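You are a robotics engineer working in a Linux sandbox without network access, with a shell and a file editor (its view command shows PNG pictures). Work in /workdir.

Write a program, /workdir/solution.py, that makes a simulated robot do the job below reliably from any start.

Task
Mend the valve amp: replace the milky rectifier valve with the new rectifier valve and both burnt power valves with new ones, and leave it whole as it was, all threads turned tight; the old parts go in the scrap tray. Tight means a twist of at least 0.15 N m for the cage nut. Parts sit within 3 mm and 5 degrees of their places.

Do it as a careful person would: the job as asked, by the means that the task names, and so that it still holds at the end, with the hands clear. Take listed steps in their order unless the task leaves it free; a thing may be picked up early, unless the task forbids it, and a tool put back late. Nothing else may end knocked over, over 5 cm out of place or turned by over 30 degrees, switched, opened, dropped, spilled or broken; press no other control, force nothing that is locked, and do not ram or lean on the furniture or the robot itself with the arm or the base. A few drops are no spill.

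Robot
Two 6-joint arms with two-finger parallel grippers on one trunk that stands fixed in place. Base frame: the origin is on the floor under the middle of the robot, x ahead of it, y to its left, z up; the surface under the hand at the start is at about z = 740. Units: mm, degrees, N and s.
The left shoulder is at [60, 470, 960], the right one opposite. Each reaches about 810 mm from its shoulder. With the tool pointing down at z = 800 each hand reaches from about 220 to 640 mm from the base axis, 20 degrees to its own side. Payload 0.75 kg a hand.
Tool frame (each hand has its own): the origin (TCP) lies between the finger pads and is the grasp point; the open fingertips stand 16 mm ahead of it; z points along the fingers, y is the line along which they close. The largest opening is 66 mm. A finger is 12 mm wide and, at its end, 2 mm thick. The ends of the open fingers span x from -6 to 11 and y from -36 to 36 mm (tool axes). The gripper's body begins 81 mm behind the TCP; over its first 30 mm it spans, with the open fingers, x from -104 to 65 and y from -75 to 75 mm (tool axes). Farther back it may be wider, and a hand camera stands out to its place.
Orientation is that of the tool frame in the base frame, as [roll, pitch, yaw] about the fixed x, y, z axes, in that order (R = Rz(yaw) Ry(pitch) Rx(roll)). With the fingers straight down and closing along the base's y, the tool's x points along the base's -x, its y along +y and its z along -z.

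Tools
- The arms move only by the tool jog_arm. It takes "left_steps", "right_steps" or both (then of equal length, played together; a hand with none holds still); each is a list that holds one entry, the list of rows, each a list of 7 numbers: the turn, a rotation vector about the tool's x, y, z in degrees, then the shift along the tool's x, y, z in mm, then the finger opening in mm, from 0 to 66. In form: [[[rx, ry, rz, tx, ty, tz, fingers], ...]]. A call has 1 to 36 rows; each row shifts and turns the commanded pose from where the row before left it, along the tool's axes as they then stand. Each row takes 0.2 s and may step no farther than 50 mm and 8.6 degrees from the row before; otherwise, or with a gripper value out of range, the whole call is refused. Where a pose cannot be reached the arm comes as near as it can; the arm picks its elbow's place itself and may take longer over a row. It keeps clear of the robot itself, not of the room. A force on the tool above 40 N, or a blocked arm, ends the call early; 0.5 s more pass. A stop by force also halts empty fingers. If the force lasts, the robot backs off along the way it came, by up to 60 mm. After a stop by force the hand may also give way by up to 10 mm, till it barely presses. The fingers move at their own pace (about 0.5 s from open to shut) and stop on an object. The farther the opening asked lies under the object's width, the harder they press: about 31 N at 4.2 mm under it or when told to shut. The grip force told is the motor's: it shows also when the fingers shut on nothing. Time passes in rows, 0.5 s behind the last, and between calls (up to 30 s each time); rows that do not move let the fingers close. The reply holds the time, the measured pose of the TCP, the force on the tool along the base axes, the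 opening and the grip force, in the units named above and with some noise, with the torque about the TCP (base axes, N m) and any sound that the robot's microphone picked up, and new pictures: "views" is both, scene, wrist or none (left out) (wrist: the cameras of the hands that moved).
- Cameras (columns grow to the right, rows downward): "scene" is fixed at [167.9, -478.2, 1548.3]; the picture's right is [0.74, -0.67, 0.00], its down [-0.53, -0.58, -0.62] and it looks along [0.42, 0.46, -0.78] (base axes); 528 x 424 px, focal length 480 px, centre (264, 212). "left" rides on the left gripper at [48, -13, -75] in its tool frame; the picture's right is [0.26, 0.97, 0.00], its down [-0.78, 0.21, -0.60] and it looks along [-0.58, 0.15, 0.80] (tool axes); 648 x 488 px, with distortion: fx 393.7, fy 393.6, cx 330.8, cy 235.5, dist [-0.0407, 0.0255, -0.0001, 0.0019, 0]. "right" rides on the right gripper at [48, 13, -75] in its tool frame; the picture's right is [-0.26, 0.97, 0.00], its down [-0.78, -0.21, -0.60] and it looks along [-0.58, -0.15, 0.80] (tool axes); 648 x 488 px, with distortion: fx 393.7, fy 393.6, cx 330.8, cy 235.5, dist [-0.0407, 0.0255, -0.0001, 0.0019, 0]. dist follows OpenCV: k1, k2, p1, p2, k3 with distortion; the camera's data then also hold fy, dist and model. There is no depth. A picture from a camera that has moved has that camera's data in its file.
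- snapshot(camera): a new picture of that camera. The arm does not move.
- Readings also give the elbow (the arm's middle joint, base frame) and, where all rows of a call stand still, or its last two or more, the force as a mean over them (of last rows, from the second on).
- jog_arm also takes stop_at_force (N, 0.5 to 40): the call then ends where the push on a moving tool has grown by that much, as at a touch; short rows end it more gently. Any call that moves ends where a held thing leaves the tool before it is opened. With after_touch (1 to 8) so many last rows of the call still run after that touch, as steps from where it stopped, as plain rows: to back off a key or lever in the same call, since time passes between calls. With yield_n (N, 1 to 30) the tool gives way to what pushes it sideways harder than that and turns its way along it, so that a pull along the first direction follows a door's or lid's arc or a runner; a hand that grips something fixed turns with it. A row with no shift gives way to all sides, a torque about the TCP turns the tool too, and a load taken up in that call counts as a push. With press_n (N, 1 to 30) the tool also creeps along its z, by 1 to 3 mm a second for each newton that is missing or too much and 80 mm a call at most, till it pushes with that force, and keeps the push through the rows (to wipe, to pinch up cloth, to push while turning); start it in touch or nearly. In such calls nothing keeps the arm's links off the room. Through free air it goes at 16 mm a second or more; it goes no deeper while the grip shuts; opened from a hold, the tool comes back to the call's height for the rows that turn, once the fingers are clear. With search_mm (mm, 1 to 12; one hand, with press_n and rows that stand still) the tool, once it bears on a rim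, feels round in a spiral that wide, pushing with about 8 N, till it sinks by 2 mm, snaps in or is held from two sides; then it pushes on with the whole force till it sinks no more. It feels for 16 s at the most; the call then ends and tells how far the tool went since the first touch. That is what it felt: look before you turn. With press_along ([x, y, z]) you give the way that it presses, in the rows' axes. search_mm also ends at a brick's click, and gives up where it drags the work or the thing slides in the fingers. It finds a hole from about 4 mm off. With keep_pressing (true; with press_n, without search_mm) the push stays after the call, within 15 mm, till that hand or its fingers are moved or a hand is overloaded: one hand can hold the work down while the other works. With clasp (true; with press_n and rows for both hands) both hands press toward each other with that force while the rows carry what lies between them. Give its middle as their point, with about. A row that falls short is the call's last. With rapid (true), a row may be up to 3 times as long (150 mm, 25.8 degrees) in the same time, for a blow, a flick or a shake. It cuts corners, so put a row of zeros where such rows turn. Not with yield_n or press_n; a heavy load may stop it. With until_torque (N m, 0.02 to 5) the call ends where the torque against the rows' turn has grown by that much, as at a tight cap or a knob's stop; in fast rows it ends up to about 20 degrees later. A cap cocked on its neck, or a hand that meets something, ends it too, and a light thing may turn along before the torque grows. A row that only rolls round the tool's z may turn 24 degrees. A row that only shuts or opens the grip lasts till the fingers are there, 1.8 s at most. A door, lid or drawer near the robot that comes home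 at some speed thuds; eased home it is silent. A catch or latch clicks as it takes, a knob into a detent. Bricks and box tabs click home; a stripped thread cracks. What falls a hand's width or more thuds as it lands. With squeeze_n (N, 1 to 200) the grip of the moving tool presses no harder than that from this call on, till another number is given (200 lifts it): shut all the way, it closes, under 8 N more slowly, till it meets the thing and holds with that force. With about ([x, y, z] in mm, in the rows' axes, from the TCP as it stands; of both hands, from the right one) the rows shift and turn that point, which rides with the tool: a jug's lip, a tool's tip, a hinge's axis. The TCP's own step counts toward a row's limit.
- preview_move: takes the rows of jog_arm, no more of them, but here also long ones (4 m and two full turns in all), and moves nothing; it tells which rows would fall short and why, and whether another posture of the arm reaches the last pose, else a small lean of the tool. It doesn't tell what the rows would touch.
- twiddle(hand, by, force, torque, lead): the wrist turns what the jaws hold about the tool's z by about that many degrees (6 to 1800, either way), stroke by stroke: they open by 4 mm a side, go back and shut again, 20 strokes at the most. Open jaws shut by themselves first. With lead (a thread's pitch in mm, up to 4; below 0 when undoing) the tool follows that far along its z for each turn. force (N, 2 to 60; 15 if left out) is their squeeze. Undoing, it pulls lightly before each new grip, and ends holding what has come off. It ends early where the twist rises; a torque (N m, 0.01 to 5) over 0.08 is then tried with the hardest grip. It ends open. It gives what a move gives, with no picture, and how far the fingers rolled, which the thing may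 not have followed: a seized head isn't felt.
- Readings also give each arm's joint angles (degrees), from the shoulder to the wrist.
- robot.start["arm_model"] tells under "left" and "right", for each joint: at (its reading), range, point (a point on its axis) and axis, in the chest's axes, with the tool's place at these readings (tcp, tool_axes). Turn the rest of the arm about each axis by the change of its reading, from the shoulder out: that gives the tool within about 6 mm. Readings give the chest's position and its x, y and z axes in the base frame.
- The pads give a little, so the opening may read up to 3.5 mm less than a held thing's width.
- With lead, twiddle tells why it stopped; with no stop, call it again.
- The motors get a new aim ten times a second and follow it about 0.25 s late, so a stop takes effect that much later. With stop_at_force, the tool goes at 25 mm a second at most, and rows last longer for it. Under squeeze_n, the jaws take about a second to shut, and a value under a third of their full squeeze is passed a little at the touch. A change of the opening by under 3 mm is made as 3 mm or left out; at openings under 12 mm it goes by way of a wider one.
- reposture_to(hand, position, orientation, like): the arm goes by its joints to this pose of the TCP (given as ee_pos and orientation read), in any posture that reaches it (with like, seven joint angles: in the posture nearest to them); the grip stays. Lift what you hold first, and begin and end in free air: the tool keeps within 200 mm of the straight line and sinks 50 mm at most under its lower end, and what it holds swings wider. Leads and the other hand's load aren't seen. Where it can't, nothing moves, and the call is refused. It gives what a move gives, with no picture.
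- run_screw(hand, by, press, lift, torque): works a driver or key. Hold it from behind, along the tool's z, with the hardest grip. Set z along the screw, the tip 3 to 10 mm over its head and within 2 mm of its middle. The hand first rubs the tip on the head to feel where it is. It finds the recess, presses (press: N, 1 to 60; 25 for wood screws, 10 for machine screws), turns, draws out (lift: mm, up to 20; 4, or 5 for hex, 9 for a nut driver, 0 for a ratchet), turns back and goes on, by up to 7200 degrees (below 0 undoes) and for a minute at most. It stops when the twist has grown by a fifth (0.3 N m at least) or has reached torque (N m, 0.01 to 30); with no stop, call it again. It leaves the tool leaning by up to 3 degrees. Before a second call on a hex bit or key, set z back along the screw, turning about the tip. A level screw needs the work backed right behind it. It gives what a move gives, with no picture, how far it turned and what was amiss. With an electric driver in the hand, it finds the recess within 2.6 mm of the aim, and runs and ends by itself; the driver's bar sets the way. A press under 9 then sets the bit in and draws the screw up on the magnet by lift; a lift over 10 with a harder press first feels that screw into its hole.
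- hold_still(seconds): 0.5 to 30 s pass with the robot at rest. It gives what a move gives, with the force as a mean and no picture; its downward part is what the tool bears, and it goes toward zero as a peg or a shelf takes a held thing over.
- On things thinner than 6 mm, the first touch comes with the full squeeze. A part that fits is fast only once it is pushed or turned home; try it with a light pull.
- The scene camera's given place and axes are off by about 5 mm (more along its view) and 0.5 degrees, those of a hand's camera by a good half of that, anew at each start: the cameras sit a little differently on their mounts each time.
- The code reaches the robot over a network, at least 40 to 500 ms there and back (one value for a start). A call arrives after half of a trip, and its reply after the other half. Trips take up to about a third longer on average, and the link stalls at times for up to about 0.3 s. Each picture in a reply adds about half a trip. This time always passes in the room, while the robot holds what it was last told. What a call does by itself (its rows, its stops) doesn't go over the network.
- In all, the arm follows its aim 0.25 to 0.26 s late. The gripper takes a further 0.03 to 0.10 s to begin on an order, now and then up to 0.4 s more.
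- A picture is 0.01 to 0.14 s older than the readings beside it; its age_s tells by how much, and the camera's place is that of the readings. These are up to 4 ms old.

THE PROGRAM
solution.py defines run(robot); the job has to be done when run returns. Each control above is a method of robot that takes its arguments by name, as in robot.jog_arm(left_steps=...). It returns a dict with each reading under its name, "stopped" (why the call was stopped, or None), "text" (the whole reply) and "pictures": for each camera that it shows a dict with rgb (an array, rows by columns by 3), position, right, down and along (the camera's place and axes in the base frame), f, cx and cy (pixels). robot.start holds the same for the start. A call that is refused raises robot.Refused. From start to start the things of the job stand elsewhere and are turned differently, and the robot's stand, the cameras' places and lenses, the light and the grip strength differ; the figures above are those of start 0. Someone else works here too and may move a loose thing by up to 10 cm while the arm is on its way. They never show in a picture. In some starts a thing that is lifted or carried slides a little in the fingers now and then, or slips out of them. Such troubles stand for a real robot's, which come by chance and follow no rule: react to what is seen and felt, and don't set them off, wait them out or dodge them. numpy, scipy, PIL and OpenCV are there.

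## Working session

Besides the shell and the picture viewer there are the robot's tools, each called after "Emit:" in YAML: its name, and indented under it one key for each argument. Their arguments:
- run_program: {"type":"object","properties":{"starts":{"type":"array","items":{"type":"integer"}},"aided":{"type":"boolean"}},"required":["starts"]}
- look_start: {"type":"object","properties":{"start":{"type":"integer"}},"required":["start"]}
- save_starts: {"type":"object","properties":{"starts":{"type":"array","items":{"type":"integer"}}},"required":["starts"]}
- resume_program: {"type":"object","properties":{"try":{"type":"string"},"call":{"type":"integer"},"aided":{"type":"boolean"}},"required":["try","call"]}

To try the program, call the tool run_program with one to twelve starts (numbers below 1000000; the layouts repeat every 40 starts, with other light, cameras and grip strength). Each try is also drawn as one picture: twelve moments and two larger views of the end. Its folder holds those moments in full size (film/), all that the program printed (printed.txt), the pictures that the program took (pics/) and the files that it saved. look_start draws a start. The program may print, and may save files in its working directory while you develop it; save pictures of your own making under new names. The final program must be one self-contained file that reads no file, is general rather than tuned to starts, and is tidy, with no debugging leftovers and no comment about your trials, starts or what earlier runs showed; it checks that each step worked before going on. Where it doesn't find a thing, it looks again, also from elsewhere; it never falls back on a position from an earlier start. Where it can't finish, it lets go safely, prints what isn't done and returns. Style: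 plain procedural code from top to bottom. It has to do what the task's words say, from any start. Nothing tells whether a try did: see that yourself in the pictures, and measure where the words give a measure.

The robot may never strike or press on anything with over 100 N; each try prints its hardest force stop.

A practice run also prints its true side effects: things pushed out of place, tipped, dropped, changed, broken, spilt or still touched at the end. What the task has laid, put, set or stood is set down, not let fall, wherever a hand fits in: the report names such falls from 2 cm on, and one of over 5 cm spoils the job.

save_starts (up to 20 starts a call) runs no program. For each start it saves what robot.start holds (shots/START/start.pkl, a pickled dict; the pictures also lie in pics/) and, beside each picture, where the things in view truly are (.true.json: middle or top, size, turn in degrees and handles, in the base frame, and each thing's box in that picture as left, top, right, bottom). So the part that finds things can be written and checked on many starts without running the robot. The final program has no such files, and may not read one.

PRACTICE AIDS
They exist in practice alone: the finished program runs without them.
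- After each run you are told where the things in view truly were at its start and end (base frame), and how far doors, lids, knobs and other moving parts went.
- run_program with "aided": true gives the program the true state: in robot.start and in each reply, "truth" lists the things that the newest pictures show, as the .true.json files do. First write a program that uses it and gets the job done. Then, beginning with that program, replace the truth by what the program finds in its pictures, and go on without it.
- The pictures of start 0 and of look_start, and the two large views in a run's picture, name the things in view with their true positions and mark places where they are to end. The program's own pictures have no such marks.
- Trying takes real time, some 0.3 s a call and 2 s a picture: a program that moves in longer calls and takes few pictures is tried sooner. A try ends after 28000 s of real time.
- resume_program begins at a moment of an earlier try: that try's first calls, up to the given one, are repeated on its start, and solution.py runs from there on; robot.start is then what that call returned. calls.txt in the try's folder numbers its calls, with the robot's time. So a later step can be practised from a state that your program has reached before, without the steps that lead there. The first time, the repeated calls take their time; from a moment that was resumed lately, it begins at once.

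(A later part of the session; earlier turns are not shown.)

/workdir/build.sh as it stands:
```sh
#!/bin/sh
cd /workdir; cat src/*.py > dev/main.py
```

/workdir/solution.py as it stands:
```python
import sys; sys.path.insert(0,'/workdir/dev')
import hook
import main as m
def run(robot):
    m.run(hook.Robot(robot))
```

Emit:
run_program:
  starts: [130,131,132,133,134,135,136,137,138,139]
  aided: true

```text
start 130: the program ran to its end; ended at 1083 s after 437 calls; force stops 0; side effects: none; picture: runs/053_start130/film.png
truly, at the start (base frame, mm): valve cage middle [501.0, -50.0, 854.0], turned -90.0 degrees; new rectifier valve middle [549.0, -261.0, 789.0], turned -69.0 degrees; new power valve middle [490.0, -285.0, 785.0], turned -69.0 degrees; new power valve middle [430.0, -308.0, 785.0], turned -69.0 degrees; cage nut middle [501.0, -174.0, 806.0], turned -90.0 degrees; milky rectifier valve middle [501.0, 7.0, 841.0], turned -90.0 degrees; burnt power valve middle [501.0, -50.0, 837.0], turned -90.0 degrees; burnt power valve middle [501.0, -107.0, 837.0], turned -90.0 degrees; scrap tray top [537.0, 230.0, 744.0], turned -90.0 degrees; valve holder middle [490.0, -285.0, 748.0], turned -69.0 degrees; tailpiece spacer middle [472.0, -385.0, 746.0], turned -90.0 degrees; valve amplifier middle [540.0, -50.0, 800.0], turned -90.0 degrees; thumb nut middle [527.0, -385.0, 748.0], turned -90.0 degrees; thumbwheel middle [472.0, -440.0, 746.0], turned -90.0 degrees; tone knob middle [582.0, -385.0, 750.0], turned -90.0 degrees; thumb nut middle [527.0, -440.0, 748.0], turned -90.0 degrees
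truly, at the end (base frame, mm): valve cage middle [503.0, -50.0, 854.0], turned -90.0 degrees; new rectifier valve middle [502.0, 8.0, 841.0], turned -90.0 degrees; new power valve middle [502.0, -49.0, 837.0], turned -90.0 degrees; new power valve middle [503.0, -106.0, 837.0], turned -91.0 degrees; cage nut middle [503.0, -173.0, 806.0], turned 169.0 degrees; milky rectifier valve middle [541.0, 264.0, 761.0], turned 85.0 degrees; burnt power valve middle [542.0, 226.0, 759.0], turned 75.0 degrees; burnt power valve middle [542.0, 185.0, 759.0], turned 87.0 degrees; scrap tray top [536.0, 225.0, 744.0], turned -89.0 degrees; tailpiece spacer middle [472.0, -385.0, 746.0], turned -90.0 degrees; valve holder middle [501.0, -279.0, 748.0], turned -68.0 degrees; power plug middle [310.0, 515.0, 746.0], turned 80.0 degrees; thumbwheel middle [472.0, -440.0, 746.0], turned -90.0 degrees; thumb nut middle [527.0, -385.0, 748.0], turned -90.0 degrees; scrap tray middle [536.0, 225.0, 755.0], turned -89.0 degrees; power plug middle [310.0, 555.0, 746.0], turned -60.0 degrees
[436] The amp is mended.

start 131: the program ran to its end; ended at 1207 s after 496 calls; force stops 0; side effects: none; picture: runs/053_start131/film.png
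truly, at the start (base frame, mm): valve cage middle [501.0, -50.0, 854.0], turned -90.0 degrees; new rectifier valve middle [487.0, -291.0, 789.0], turned -100.0 degrees; new power valve middle [424.0, -280.0, 785.0], turned -100.0 degrees; new power valve middle [361.0, -270.0, 785.0], turned -100.0 degrees; cage nut middle [501.0, -174.0, 806.0], turned -90.0 degrees; milky rectifier valve middle [501.0, 7.0, 841.0], turned -90.0 degrees; burnt power valve middle [501.0, -50.0, 837.0], turned -90.0 degrees; burnt power valve middle [501.0, -107.0, 837.0], turned -90.0 degrees; scrap tray top [537.0, 230.0, 744.0], turned -90.0 degrees; valve holder middle [424.0, -280.0, 748.0], turned -100.0 degrees; valve amplifier middle [540.0, -50.0, 800.0], turned -90.0 degrees; tailpiece spacer middle [472.0, -385.0, 746.0], turned -90.0 degrees
truly, at the end (base frame, mm): valve cage middle [502.0, -50.0, 854.0], turned -90.0 degrees; new rectifier valve middle [502.0, 7.0, 841.0], turned -90.0 degrees; new power valve middle [502.0, -50.0, 837.0], turned -90.0 degrees; new power valve middle [502.0, -107.0, 837.0], turned -90.0 degrees; cage nut middle [502.0, -174.0, 806.0], turned 33.0 degrees; milky rectifier valve middle [541.0, 268.0, 761.0], turned 88.0 degrees; burnt power valve middle [541.0, 228.0, 759.0], turned 84.0 degrees; burnt power valve middle [543.0, 188.0, 759.0], turned 87.0 degrees; scrap tray top [537.0, 228.0, 744.0], turned -90.0 degrees; valve holder middle [435.0, -276.0, 748.0], turned -97.0 degrees; tailpiece spacer middle [472.0, -385.0, 746.0], turned -90.0 degrees; thumbwheel middle [472.0, -440.0, 746.0], turned -90.0 degrees; thumb nut middle [527.0, -385.0, 748.0], turned -90.0 degrees; power plug middle [310.0, 515.0, 746.0], turned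 80.0 degrees; scrap tray middle [537.0, 228.0, 755.0], turned -90.0 degrees; thumb nut middle [527.0, -440.0, 748.0], turned -90.0 degrees
[495] The amp is mended.

start 132: the program ran to its end; ended at 1095 s after 426 calls; force stops 0; side effects: none; picture: runs/053_start132/film.png
truly, at the start (base frame, mm): valve cage middle [501.0, -50.0, 854.0], turned -90.0 degrees; new rectifier valve middle [527.0, -285.0, 789.0], turned -105.0 degrees; new power valve middle [465.0, -268.0, 785.0], turned -105.0 degrees; new power valve middle [404.0, -251.0, 785.0], turned -105.0 degrees; cage nut middle [501.0, -174.0, 806.0], turned -90.0 degrees; milky rectifier valve middle [501.0, 7.0, 841.0], turned -90.0 degrees; burnt power valve middle [501.0, -50.0, 837.0], turned -90.0 degrees; burnt power valve middle [501.0, -107.0, 837.0], turned -90.0 degrees; scrap tray top [537.0, 230.0, 744.0], turned -90.0 degrees; valve holder middle [465.0, -268.0, 748.0], turned -105.0 degrees; tailpiece spacer middle [472.0, -385.0, 746.0], turned -90.0 degrees; valve amplifier middle [540.0, -50.0, 800.0], turned -90.0 degrees; thumb nut middle [527.0, -385.0, 748.0], turned -90.0 degrees; thumbwheel middle [472.0, -440.0, 746.0], turned -90.0 degrees; tone knob middle [582.0, -385.0, 750.0], turned -90.0 degrees; scrap tray middle [537.0, 230.0, 755.0], turned -90.0 degrees
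truly, at the end (base frame, mm): valve cage middle [502.0, -50.0, 854.0], turned -90.0 degrees; new rectifier valve middle [502.0, 7.0, 841.0], turned -90.0 degrees; new power valve middle [502.0, -50.0, 837.0], turned -90.0 degrees; new power valve middle [502.0, -107.0, 837.0], turned -90.0 degrees; cage nut middle [502.0, -174.0, 806.0], turned 122.0 degrees; milky rectifier valve middle [540.0, 265.0, 761.0], turned 83.0 degrees; burnt power valve middle [542.0, 227.0, 759.0], turned 73.0 degrees; burnt power valve middle [542.0, 185.0, 759.0], turned 87.0 degrees; scrap tray top [536.0, 225.0, 744.0], turned -89.0 degrees; valve holder middle [474.0, -265.0, 748.0], turned -105.0 degrees; tailpiece spacer middle [472.0, -385.0, 746.0], turned -90.0 degrees; thumbwheel middle [472.0, -440.0, 746.0], turned -90.0 degrees; power plug middle [310.0, 515.0, 746.0], turned 80.0 degrees; scrap tray middle [536.0, 225.0, 755.0], turned -89.0 degrees; thumb nut middle [527.0, -385.0, 748.0], turned -90.0 degrees; thumbwheel middle [472.0, -495.0, 746.0], turned -90.0 degrees
[425] The amp is mended.

start 133: the program ran to its end; ended at 1140 s after 449 calls; force stops 0; side effects: none; picture: runs/053_start133/film.png
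truly, at the start (base frame, mm): valve cage middle [501.0, -50.0, 854.0], turned -90.0 degrees; new rectifier valve middle [573.0, -259.0, 789.0], turned -87.0 degrees; new power valve middle [509.0, -263.0, 785.0], turned -87.0 degrees; new power valve middle [446.0, -267.0, 785.0], turned -87.0 degrees; cage nut middle [501.0, -174.0, 806.0], turned -90.0 degrees; milky rectifier valve middle [501.0, 7.0, 841.0], turned -90.0 degrees; burnt power valve middle [501.0, -50.0, 837.0], turned -90.0 degrees; burnt power valve middle [501.0, -107.0, 837.0], turned -90.0 degrees; scrap tray top [537.0, 230.0, 744.0], turned -90.0 degrees; valve holder middle [509.0, -263.0, 748.0], turned -87.0 degrees; tailpiece spacer middle [472.0, -385.0, 746.0], turned -90.0 degrees; thumb nut middle [527.0, -385.0, 748.0], turned -90.0 degrees; thumbwheel middle [472.0, -440.0, 746.0], turned -90.0 degrees; thumb nut middle [527.0, -440.0, 748.0], turned -90.0 degrees; tone knob middle [582.0, -385.0, 750.0], turned -90.0 degrees; thumbwheel middle [472.0, -495.0, 746.0], turned -90.0 degrees
truly, at the end (base frame, mm): valve cage middle [501.0, -49.0, 854.0], turned -90.0 degrees; new rectifier valve middle [501.0, 7.0, 841.0], turned -90.0 degrees; new power valve middle [500.0, -50.0, 837.0], turned -92.0 degrees; new power valve middle [500.0, -107.0, 837.0], turned -91.0 degrees; cage nut middle [500.0, -174.0, 806.0], turned -147.0 degrees; milky rectifier valve middle [539.0, 269.0, 761.0], turned 78.0 degrees; burnt power valve middle [542.0, 231.0, 759.0], turned 77.0 degrees; burnt power valve middle [542.0, 187.0, 759.0], turned 87.0 degrees; scrap tray top [536.0, 226.0, 744.0], turned -89.0 degrees; tailpiece spacer middle [472.0, -385.0, 746.0], turned -90.0 degrees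; valve holder middle [519.0, -261.0, 748.0], turned -86.0 degrees; thumbwheel middle [472.0, -440.0, 746.0], turned -90.0 degrees; scrap tray middle [536.0, 226.0, 755.0], turned -89.0 degrees; thumb nut middle [527.0, -385.0, 748.0], turned -90.0 degrees; thumbwheel middle [472.0, -495.0, 746.0], turned -90.0 degrees; thumb nut middle [527.0, -440.0, 748.0], turned -90.0 degrees
[448] The amp is mended.

start 134: the program ran to its end; ended at 1162 s after 442 calls; force stops 0; side effects: none; picture: runs/053_start134/film.png
truly, at the start (base frame, mm): valve cage middle [501.0, -50.0, 854.0], turned -90.0 degrees; new rectifier valve middle [571.0, -272.0, 789.0], turned -86.0 degrees; new power valve middle [507.0, -277.0, 785.0], turned -86.0 degrees; new power valve middle [443.0, -281.0, 785.0], turned -86.0 degrees; cage nut middle [501.0, -174.0, 806.0], turned -90.0 degrees; milky rectifier valve middle [501.0, 7.0, 841.0], turned -90.0 degrees; burnt power valve middle [501.0, -50.0, 837.0], turned -90.0 degrees; burnt power valve middle [501.0, -107.0, 837.0], turned -90.0 degrees; power lead middle [409.0, 610.0, 743.0]; power lead middle [409.0, 535.0, 743.0]; pedalboard middle [455.0, 930.0, 782.0], turned -90.0 degrees; valve holder middle [507.0, -277.0, 748.0], turned -86.0 degrees; valve amplifier middle [540.0, -50.0, 800.0], turned -90.0 degrees
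truly, at the end (base frame, mm): valve cage middle [501.0, -49.0, 854.0], turned -90.0 degrees; new rectifier valve middle [501.0, 7.0, 841.0], turned -91.0 degrees; new power valve middle [500.0, -50.0, 837.0], turned -92.0 degrees; new power valve middle [500.0, -107.0, 837.0], turned -92.0 degrees; cage nut middle [500.0, -174.0, 806.0], turned -44.0 degrees; milky rectifier valve middle [540.0, 273.0, 761.0], turned 79.0 degrees; burnt power valve middle [539.0, 235.0, 759.0], turned 86.0 degrees; burnt power valve middle [543.0, 192.0, 759.0], turned 87.0 degrees; scrap tray top [537.0, 230.0, 744.0], turned -90.0 degrees; tailpiece spacer middle [472.0, -385.0, 746.0], turned -90.0 degrees; thumbwheel middle [472.0, -440.0, 746.0], turned -90.0 degrees; valve holder middle [520.0, -272.0, 748.0], turned -84.0 degrees; thumb nut middle [527.0, -385.0, 748.0], turned -90.0 degrees; power plug middle [310.0, 515.0, 746.0], turned 80.0 degrees; thumbwheel middle [472.0, -495.0, 746.0], turned -90.0 degrees; thumb nut middle [527.0, -440.0, 748.0], turned -90.0 degrees
[441] The amp is mended.

start 135: the program ran to its end; ended at 1126 s after 451 calls; force stops 0; side effects: none; picture: runs/053_start135/film.png
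truly, at the start (base frame, mm): valve cage middle [501.0, -50.0, 854.0], turned -90.0 degrees; new rectifier valve middle [599.0, -286.0, 789.0], turned -82.0 degrees; new power valve middle [536.0, -294.0, 785.0], turned -82.0 degrees; new power valve middle [472.0, -303.0, 785.0], turned -82.0 degrees; cage nut middle [501.0, -174.0, 806.0], turned -90.0 degrees; milky rectifier valve middle [501.0, 7.0, 841.0], turned -90.0 degrees; burnt power valve middle [501.0, -50.0, 837.0], turned -90.0 degrees; burnt power valve middle [501.0, -107.0, 837.0], turned -90.0 degrees; scrap tray top [537.0, 230.0, 744.0], turned -90.0 degrees; valve amplifier middle [540.0, -50.0, 800.0], turned -90.0 degrees; valve holder middle [536.0, -294.0, 748.0], turned -82.0 degrees; scrap tray middle [537.0, 230.0, 755.0], turned -90.0 degrees; thumb nut middle [527.0, -385.0, 748.0], turned -90.0 degrees
truly, at the end (base frame, mm): valve cage middle [500.0, -49.0, 854.0], turned -90.0 degrees; new rectifier valve middle [501.0, 7.0, 841.0], turned -91.0 degrees; new power valve middle [501.0, -50.0, 837.0], turned -90.0 degrees; new power valve middle [500.0, -107.0, 837.0], turned -91.0 degrees; cage nut middle [500.0, -174.0, 806.0], turned -145.0 degrees; milky rectifier valve middle [548.0, 275.0, 761.0], turned 80.0 degrees; burnt power valve middle [544.0, 230.0, 759.0], turned 80.0 degrees; burnt power valve middle [543.0, 189.0, 759.0], turned 87.0 degrees; scrap tray top [536.0, 227.0, 744.0], turned -89.0 degrees; tailpiece spacer middle [472.0, -385.0, 746.0], turned -90.0 degrees; thumbwheel middle [472.0, -440.0, 746.0], turned -90.0 degrees; thumb nut middle [527.0, -385.0, 748.0], turned -90.0 degrees; valve holder middle [543.0, -291.0, 748.0], turned -82.0 degrees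; scrap tray middle [536.0, 227.0, 755.0], turned -89.0 degrees; thumbwheel middle [472.0, -495.0, 746.0], turned -90.0 degrees; thumb nut middle [527.0, -440.0, 748.0], turned -90.0 degrees
[450] The amp is mended.

start 136: the program ran to its end; ended at 1106 s after 446 calls; force stops 0; side effects: none; picture: runs/053_start136/film.png
truly, at the start (base frame, mm): valve cage middle [501.0, -50.0, 854.0], turned -90.0 degrees; new rectifier valve middle [595.0, -272.0, 789.0], turned -97.0 degrees; new power valve middle [532.0, -264.0, 785.0], turned -97.0 degrees; new power valve middle [468.0, -257.0, 785.0], turned -97.0 degrees; cage nut middle [501.0, -174.0, 806.0], turned -90.0 degrees; milky rectifier valve middle [501.0, 7.0, 841.0], turned -90.0 degrees; burnt power valve middle [501.0, -50.0, 837.0], turned -90.0 degrees; burnt power valve middle [501.0, -107.0, 837.0], turned -90.0 degrees; scrap tray top [537.0, 230.0, 744.0], turned -90.0 degrees; valve holder middle [532.0, -264.0, 748.0], turned -97.0 degrees; tailpiece spacer middle [472.0, -385.0, 746.0], turned -90.0 degrees; valve amplifier middle [540.0, -50.0, 800.0], turned -90.0 degrees; thumb nut middle [527.0, -385.0, 748.0], turned -90.0 degrees; thumbwheel middle [472.0, -440.0, 746.0], turned -90.0 degrees; tone knob middle [582.0, -385.0, 750.0], turned -90.0 degrees; thumb nut middle [527.0, -440.0, 748.0], turned -90.0 degrees
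truly, at the end (base frame, mm): valve cage middle [502.0, -50.0, 854.0], turned -90.0 degrees; new rectifier valve middle [501.0, 7.0, 841.0], turned -91.0 degrees; new power valve middle [501.0, -50.0, 837.0], turned -91.0 degrees; new power valve middle [501.0, -107.0, 837.0], turned -91.0 degrees; cage nut middle [501.0, -174.0, 806.0], turned 123.0 degrees; milky rectifier valve middle [543.0, 267.0, 761.0], turned 82.0 degrees; burnt power valve middle [543.0, 231.0, 759.0], turned 83.0 degrees; burnt power valve middle [541.0, 190.0, 759.0], turned 88.0 degrees; scrap tray top [537.0, 228.0, 744.0], turned -90.0 degrees; tailpiece spacer middle [472.0, -385.0, 746.0], turned -90.0 degrees; thumbwheel middle [472.0, -440.0, 746.0], turned -90.0 degrees; power plug middle [310.0, 515.0, 746.0], turned 80.0 degrees; thumb nut middle [527.0, -385.0, 748.0], turned -90.0 degrees; scrap tray middle [537.0, 228.0, 755.0], turned -90.0 degrees; valve holder middle [542.0, -263.0, 748.0], turned -97.0 degrees; thumbwheel middle [472.0, -495.0, 746.0], turned -90.0 degrees
[445] The amp is mended.

start 137: the program ran to its end; ended at 1112 s after 450 calls; force stops 0; side effects: none; picture: runs/053_start137/film.png
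truly, at the start (base frame, mm): valve cage middle [501.0, -50.0, 854.0], turned -90.0 degrees; new rectifier valve middle [567.0, -294.0, 789.0], turned -107.0 degrees; new power valve middle [506.0, -275.0, 785.0], turned -107.0 degrees; new power valve middle [445.0, -256.0, 785.0], turned -107.0 degrees; cage nut middle [501.0, -174.0, 806.0], turned -90.0 degrees; milky rectifier valve middle [501.0, 7.0, 841.0], turned -90.0 degrees; burnt power valve middle [501.0, -50.0, 837.0], turned -90.0 degrees; burnt power valve middle [501.0, -107.0, 837.0], turned -90.0 degrees; scrap tray top [537.0, 230.0, 744.0], turned -90.0 degrees; valve amplifier middle [540.0, -50.0, 800.0], turned -90.0 degrees; valve holder middle [506.0, -275.0, 748.0], turned -107.0 degrees; scrap tray middle [537.0, 230.0, 755.0], turned -90.0 degrees
truly, at the end (base frame, mm): valve cage middle [502.0, -50.0, 854.0], turned -90.0 degrees; new rectifier valve middle [501.0, 8.0, 841.0], turned -91.0 degrees; new power valve middle [501.0, -49.0, 837.0], turned -90.0 degrees; new power valve middle [501.0, -106.0, 837.0], turned -90.0 degrees; cage nut middle [501.0, -173.0, 806.0], turned 76.0 degrees; milky rectifier valve middle [541.0, 266.0, 761.0], turned 82.0 degrees; burnt power valve middle [546.0, 227.0, 759.0], turned 78.0 degrees; burnt power valve middle [542.0, 186.0, 759.0], turned 86.0 degrees; scrap tray top [536.0, 226.0, 744.0], turned -89.0 degrees; tailpiece spacer middle [472.0, -385.0, 746.0], turned -90.0 degrees; valve holder middle [514.0, -271.0, 748.0], turned -107.0 degrees; thumbwheel middle [472.0, -440.0, 746.0], turned -90.0 degrees; thumb nut middle [527.0, -385.0, 748.0], turned -90.0 degrees; scrap tray middle [536.0, 226.0, 755.0], turned -89.0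 degrees; thumb nut middle [527.0, -440.0, 748.0], turned -90.0 degrees; thumbwheel middle [472.0, -495.0, 746.0], turned -90.0 degrees
[449] The amp is mended.

start 138: the program ran to its end; ended at 1274 s after 515 calls; force stops 0; side effects: none; picture: runs/053_start138/film.png
truly, at the start (base frame, mm): valve cage middle [501.0, -50.0, 854.0], turned -90.0 degrees; new rectifier valve middle [517.0, -275.0, 789.0], turned -75.0 degrees; new power valve middle [455.0, -292.0, 785.0], turned -75.0 degrees; new power valve middle [393.0, -308.0, 785.0], turned -75.0 degrees; cage nut middle [501.0, -174.0, 806.0], turned -90.0 degrees; milky rectifier valve middle [501.0, 7.0, 841.0], turned -90.0 degrees; burnt power valve middle [501.0, -50.0, 837.0], turned -90.0 degrees; burnt power valve middle [501.0, -107.0, 837.0], turned -90.0 degrees; scrap tray top [537.0, 230.0, 744.0], turned -90.0 degrees; valve holder middle [455.0, -292.0, 748.0], turned -75.0 degrees; tailpiece spacer middle [472.0, -385.0, 746.0], turned -90.0 degrees; valve amplifier middle [540.0, -50.0, 800.0], turned -90.0 degrees; thumb nut middle [527.0, -385.0, 748.0], turned -90.0 degrees; thumbwheel middle [472.0, -440.0, 746.0], turned -90.0 degrees; thumb nut middle [527.0, -440.0, 748.0], turned -90.0 degrees; tone knob middle [582.0, -385.0, 750.0], turned -90.0 degrees
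truly, at the end (base frame, mm): valve cage middle [503.0, -51.0, 854.0], turned -89.0 degrees; new rectifier valve middle [502.0, 7.0, 841.0], turned -90.0 degrees; new power valve middle [503.0, -50.0, 837.0], turned -90.0 degrees; new power valve middle [503.0, -107.0, 837.0], turned -90.0 degrees; cage nut middle [504.0, -174.0, 806.0], turned -53.0 degrees; milky rectifier valve middle [537.0, 262.0, 761.0], turned 85.0 degrees; burnt power valve middle [542.0, 228.0, 759.0], turned 77.0 degrees; burnt power valve middle [542.0, 185.0, 759.0], turned 87.0 degrees; scrap tray top [536.0, 225.0, 744.0], turned -89.0 degrees; valve holder middle [469.0, -288.0, 748.0], turned -75.0 degrees; tailpiece spacer middle [472.0, -385.0, 746.0], turned -90.0 degrees; thumbwheel middle [472.0, -440.0, 746.0], turned -90.0 degrees; scrap tray middle [536.0, 225.0, 755.0], turned -89.0 degrees; power plug middle [310.0, 515.0, 746.0], turned 80.0 degrees; thumb nut middle [527.0, -385.0, 748.0], turned -90.0 degrees; thumbwheel middle [472.0, -495.0, 746.0], turned -90.0 degrees
[195] look failed in scrap_valve
[353] Trouble: the cage isn't down in its place.
[514] The amp is mended.

start 139: the program ran to its end; ended at 1313 s after 459 calls; force stops 0; side effects: none; picture: runs/053_start139/film.png
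truly, at the start (base frame, mm): valve cage middle [501.0, -50.0, 854.0], turned -90.0 degrees; new rectifier valve middle [580.0, -309.0, 789.0], turned -89.0 degrees; new power valve middle [516.0, -309.0, 785.0], turned -89.0 degrees; new power valve middle [452.0, -310.0, 785.0], turned -89.0 degrees; cage nut middle [501.0, -174.0, 806.0], turned -90.0 degrees; milky rectifier valve middle [501.0, 7.0, 841.0], turned -90.0 degrees; burnt power valve middle [501.0, -50.0, 837.0], turned -90.0 degrees; burnt power valve middle [501.0, -107.0, 837.0], turned -90.0 degrees; scrap tray top [537.0, 230.0, 744.0], turned -90.0 degrees; guitar body middle [549.0, -799.0, 779.0], turned -90.0 degrees; guitar bridge middle [482.0, -550.0, 748.0], turned -90.0 degrees; valve amplifier middle [540.0, -50.0, 800.0], turned -90.0 degrees
truly, at the end (base frame, mm): valve cage middle [502.0, -50.0, 854.0], turned -90.0 degrees; new rectifier valve middle [501.0, 7.0, 841.0], turned -91.0 degrees; new power valve middle [501.0, -50.0, 837.0], turned -91.0 degrees; new power valve middle [501.0, -107.0, 837.0], turned -91.0 degrees; cage nut middle [501.0, -174.0, 806.0], turned 32.0 degrees; milky rectifier valve middle [542.0, 272.0, 761.0], turned 81.0 degrees; burnt power valve middle [541.0, 236.0, 759.0], turned 80.0 degrees; burnt power valve middle [543.0, 192.0, 759.0], turned 87.0 degrees; scrap tray top [537.0, 230.0, 744.0], turned -90.0 degrees; tailpiece spacer middle [472.0, -385.0, 746.0], turned -90.0 degrees; valve holder middle [531.0, -308.0, 748.0], turned -89.0 degrees; thumbwheel middle [472.0, -440.0, 746.0], turned -90.0 degrees; scrap tray middle [537.0, 230.0, 755.0], turned -90.0 degrees; thumb nut middle [527.0, -385.0, 748.0], turned -90.0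 degrees; thumb nut middle [527.0, -440.0, 748.0], turned -90.0 degrees; thumbwheel middle [472.0, -495.0, 746.0], turned -90.0 degrees
[458] The amp is mended.
```

```bash
cd /workdir; for f in runs/053_start*/trace.txt; do echo "== $(echo $f | cut -d/ -f2)"; awk '/checkpoint s1$/{exit} /set_grip<lift/{n++} /push<pull/{match($0,/F \[[^]]*\]/); split(substr($0,RSTART+3,RLENGTH-4),a," "); p=p" "a[3]} /LOOK put_down/&&!d{match($0,/nut .*\]/); d=substr($0,RSTART,RLENGTH)} END{print n" lifts",p,d}' $f; grep 'truth cage nut' $f | sed -E 's/.*nut \[([0-9]+)\.0, (-?[0-9]+)\.0, ([0-9]+)\.0\].*/\1,\2,\3/' | tr '\n' ' '; echo;  grep TWIRL $f | grep -v '(-1' | awk '{printf "%s ", ($7=="True"?"T":"f")}'; echo; done
```

```text
== 053_start130
1 lifts  -2.4 -4.3 -5.2 -2. nut 0.92/119 d[ 0.1  0.6  0.9  2.8 -0.1 -0. ]
371,-107,749 371,-107,749 500,-173,811 501,-173,810 501,-173,809 502,-173,807 503,-173,806 503,-173,806 
f f f f f T T T 
== 053_start131
1 lifts  -2.6 -4.1 -5.2 -5.6 nut 0.93/142 d[ 0.1 -0.6 -0.2 -0.8 -0.  -0. ]
374,-109,749 374,-109,749 500,-174,811 500,-174,810 501,-174,809 501,-174,807 502,-174,806 502,-174,806 
f f f f f T T T 
== 053_start132
1 lifts  -2.9 -3.6 -4.6 -3.1 nut 0.87/136 d[-0.   1.2  0.8  1.2 -0.  -0. ]
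373,-107,749 373,-107,749 501,-174,811 501,-174,810 502,-174,809 502,-174,807 502,-174,806 502,-174,806 
f f f f f T T T 
== 053_start133
1 lifts  -4.1 -4.2 -5.3 -5.8 nut 0.89/140 d[ 0.1  0.5  0.  -2.7 -0.1  0. ]
373,-109,749 373,-109,749 500,-174,811 500,-174,810 500,-174,809 500,-174,807 500,-174,806 500,-174,806 
f f f f f T T T 
== 053_start134
1 lifts  -2.4 -3.2 -5. -5.7 -2.1 nut 0.91/167 d[ 0.1  1.2  0.3  0.5 -0.1 -0. ]
371,-109,749 371,-109,749 500,-173,811 500,-173,810 500,-173,809 500,-173,807 500,-173,806 500,-174,806 
f f f f f T T T 
== 053_start135
1 lifts  -2.8 -3.5 -2.8 nut 0.91/129 d[ 0.1  1.3  0.9  0.9 -0.  -0. ]
372,-106,749 372,-106,749 500,-174,811 500,-174,810 500,-174,809 500,-174,807 500,-174,806 500,-174,806 
f f f f f T T T 
== 053_start136
1 lifts  -2.2 -4.8 -5.1 -5.9 -2.7 nut 0.92/137 d[ 0.   1.1  0.7  1.9  0.  -0. ]
373,-109,749 373,-109,749 501,-174,811 501,-174,810 501,-174,809 501,-174,807 501,-174,806 501,-174,806 
f f f f f T T T 
== 053_start137
1 lifts  -3. -4.6 -4.7 -6. nut 0.93/132 d[ 0.1  0.1  0.3  1.6 -0.2 -0. ]
372,-107,749 372,-107,749 500,-174,811 500,-174,810 501,-173,809 501,-173,807 501,-173,806 501,-173,806 
f f f f f T T T 
== 053_start138
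1 lifts  -4.2 -2.7 nut 0.93/150 d[ 0.2  1.2 -0.6  1.1  0.  -0. ]
375,-108,749 375,-108,749 375,-108,749 502,-174,811 502,-174,810 502,-174,809 503,-174,807 503,-174,806 504,-174,806 
f f f f f T T T 
== 053_start139
1 lifts  -3.1 -2.3 -4.7 -2.9 nut 0.64/126 d[ 0.1  1.6 -0.6  0.5 -0.1 -0. ]
372,-106,749 372,-106,749 501,-174,811 501,-174,810 501,-174,809 501,-174,807 501,-174,806 501,-174,806 
f f f f f T T T 
```

```bash
cd /workdir && sed -n '/^\[34[4-9] /,/^\[372 /p' runs/053_start138/trace.txt | cut -c1-200
```

```text
[344 838s] LOOK mate ok amp 0.93/254 r[ 0.7 -0.7 -0.5  0.1  0.1 -0.1] l[-0.4  0.  -0.2 -0.   0.  -0. ] cage 0.79/286 d[ 0.1  0.9  0.1  0.1 -0.  -0. ] 3.3s
[345 842s] push<mate r 8  [500.8 -51.6 930. ] F [-2.9 -1.9  4. ] Tz 0.06 gap 13.6  
[346 844s] push<mate r 8  [500.9 -51.4 929.9] F [-4.3 -2.9  4.6] Tz 0.09 gap 13.6  
[347 850s] push<mate r 27  [499.6 -47.8 925.8] F [-3.9  1.3 -1.9] Tz -0.06 gap 13.6  
[348 852s] lower<put_cage_on r 6  [500.5 -45.9 923.3] F [2.3 4.2 5. ] Tz 0.07 gap 13.6  
[349 853s] set_grip<let_go r 4  [501.6 -45.4 926.5] F [-3.6 -2.4 -1.3] Tz -0.03 gap 29.6  
[350 856s] move<release r 11  [502.3 -73.8 987.2] F [ 0.1  0.5 -0.5] Tz 0.03 gap 29.6  
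[351 858s] set_grip<release r 4  [502.6 -73.7 987.7] F [-3.2 -1.9 -1.9] Tz -0.08 gap 66.0  
[353 858s] LOOK check_home ok amp 0.91/273 r[-0.  -1.5  1.1 -0.  -0.1  0. ] l[-0.  -0.1 -0.4 -0.  -0.1 -0. ] cage 0.82/244 d[ 2.6 -0.   6.5 -3.  -0.   0.7] 2.5s
[353 858s] Trouble: the cage isn't down in its place.
[353 858s] checkpoint t353
[354 858s] RECOVER
[354 858s]   truth valve cage [503.0, -47.0, 862.0] -89.0 4
[354 858s]   truth new rectifier valve [501.0, 7.0, 841.0] -90.0 0
[354 858s]   truth new power valve [501.0, -50.0, 837.0] -90.0 0
[354 858s]   truth new power valve [501.0, -107.0, 837.0] -90.0 0
[354 858s]   truth cage nut [375.0, -108.0, 749.0] -41.0 0
[354 858s]   truth milky rectifier valve [537.0, 262.0, 761.0] 85.0 92
[354 858s]   truth burnt power valve [542.0, 228.0, 759.0] 77.0 92
[354 858s]   truth burnt power valve [542.0, 185.0, 759.0] 87.0 92
[354 858s]   truth scrap tray [536.0, 225.0, 744.0] -89.0 None
[354 858s]   truth valve amplifier [540.0, -50.0, 800.0] -90.0 0
[354 858s]   truth valve holder [469.0, -288.0, 748.0] -75.0 0
[354 858s]   truth scrap tray [536.0, 225.0, 755.0] -89.0 0
[355 860s] hold_still r 0 {'seconds': 0.5} [502.5 -73.3 988.7] F [-2.2 -0.9 -1.4] Tz 0.0 gap 66.0  
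[356 862s] hold_still r 0 {'seconds': 0.5} [502.6 -73.2 989. ] F [-1.3 -0.8 -1.1] Tz -0.01 gap 66.0  
[357 865s] travel<park l 16  [ 338.9  296.8 1017. ] F [ 1.8 -1.8  1. ] Tz 0.06 gap 66.0  
[358 870s] travel<peer r 22  [ 377.6 -113.9 1025.7] F [-2.2 -3.4 -2.2] Tz -0.01 gap 66.0  
[359 870s] LOOK survey_view ok amp 0.85/379 r[-0.2 -0.9  0.   0.   0.  -0. ] 1.4s
[359 870s] HUNT cage [504.7 -28.7 859.3] 2/5 0.80/191 1 views 9s
[360 882s] travel<peer r 15  [ 378.6 -239.6 1100.4] F [1.  1.3 1.1] Tz 0.03 gap 66.0  
[361 882s] LOOK survey_view ok amp 0.87/305 r[ 0.7 -0.4  0.1 -0.1  0.1 -0.1] 1.6s
[361 882s] HUNT cage [503.2 -30.  862.2] 3/4 0.89/327 2 views 10s
[362 882s] LOOK confirm ok amp 0.96/246 r[ 0.8  0.   0.5 -0.1  0.   0. ] cage 0.94/130 d[-0.  -0.4  1.   0.2 -0.1  0.1] 4.6s
[362 882s] SETTLE cage [503.1 -30.6 863.2] 3/3 -> [503.1 -30.6 863.2] 3/3 seated
[362 882s]   truth valve cage [503.0, -47.0, 862.0] -89.0 4
[362 882s] APPROACH right cage grip 90/40 [503.1 -30.6 863.2] 3/3
[363 897s] travel<approach r 18  [502.6 -85.8 973.7] F [2.3 1.  0.6] Tz 0.08 gap 66.0  
[364 897s] LOOK sight ok amp 0.83/104 r[ 0.2 -0.6 -1.2  0.   0.2 -0.1] cage 0.76/139 d[ 0.2 -0.  -0.2 -0.   0.1 -0. ] 1.2s
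[365 900s] move<approach r 7  [503.5 -64.2 949.5] F [-2.5 -0.4 -0.8] Tz -0.02 gap 66.0  
[366 900s] LOOK sight ok amp 0.76/83 r[ 0.7 -0.9  1.   0.1  0.1 -0. ] cage 0.80/164 d[ 0.1 -0.1 -0.1  0.   0.  -0. ] 1.1s
[367 902s] set_grip<approach r 4  [503.5 -64.7 949.5] F [-2.2 -1.6 -1.2] Tz 0.0 gap 31.2  
[368 904s] move<approach r 9  [502.4 -45.7 924.7] F [-0.8 -0.7 -0.6] Tz -0.04 gap 31.2  
[369 906s] move<approach r 6  [502.5 -45.6 924.3] F [-1.  -0.9  0.2] Tz -0.02 gap 31.2  
[370 908s] set_grip<lift r 4  [502.3 -45.6 924.4] F [-1.3 -0.7  0.3] Tz -0.08 gap 13.6  
[371 910s] push<pull r 7  [502.8 -44.  928.8] F [ 1.3 -0.3 -3.6] Tz 0.14 gap 13.6  
[372 912s] push<pull r 7  [502.8 -43.9 929.6] F [ 3.9  2.3 -3.5] Tz 0.09 gap 13.6  
```

```bash
cd /workdir && ./build.sh && cp dev/main.py solution.py && cp solution.py bak/solution_054.py && cp -r src bak/src_ctx12b && diff bak/solution_047.py solution.py; awk '{ if (length($0) > 130) print FNR": "length($0) }' solution.py; md5sum solution.py
```

```text
918c918,921
<     """Whether a thing, with what stands on it, fitted the last pictures."""
---
>     """Whether a thing, with what stands on it, fitted the last pictures. Less is asked of an old valve in its socket,
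>     where it stands dark before dark things."""
>     if among(thing, cell["old"]) and thing["parent"] is cell["amp"]:
>         share *= 0.75
1305a1309
> HALF_STROKE = np.array([0, 0, 0, 0, 0, 30])
1379c1383
<     aim, half = aim_for(arm, joints_for(arm, pose)), np.eye(6)[5] * 30 * way
---
>     aim, half = aim_for(arm, joints_for(arm, pose)), HALF_STROKE * way
1393a1398,1407
> def lift_nut(arm, nut):
>     """Tries to lift the nut right after an undoing half stroke, since a fresh grip can turn it back into its thread."""
>     aim = aim_for(arm, arm["joints"])
>     play(arm, [(aim + HALF_STROKE, 33), (aim + HALF_STROKE, 33), (aim + HALF_STROKE, 0), (aim, 0)])
>     if lift(arm, nut, NUT_GRIP, 5, 9):
>         return True
>     set_grip(arm, 33)
>     return False
> 
> 
1400c1414
<             if count >= 5 and lift(right, nut, NUT_GRIP, 5, 7):
---
>             if count >= 5 and lift_nut(right, nut):
1402d1415
<             set_grip(right, 33)
e23021da11b29070baea5d121aa8d9e5  solution.py
```

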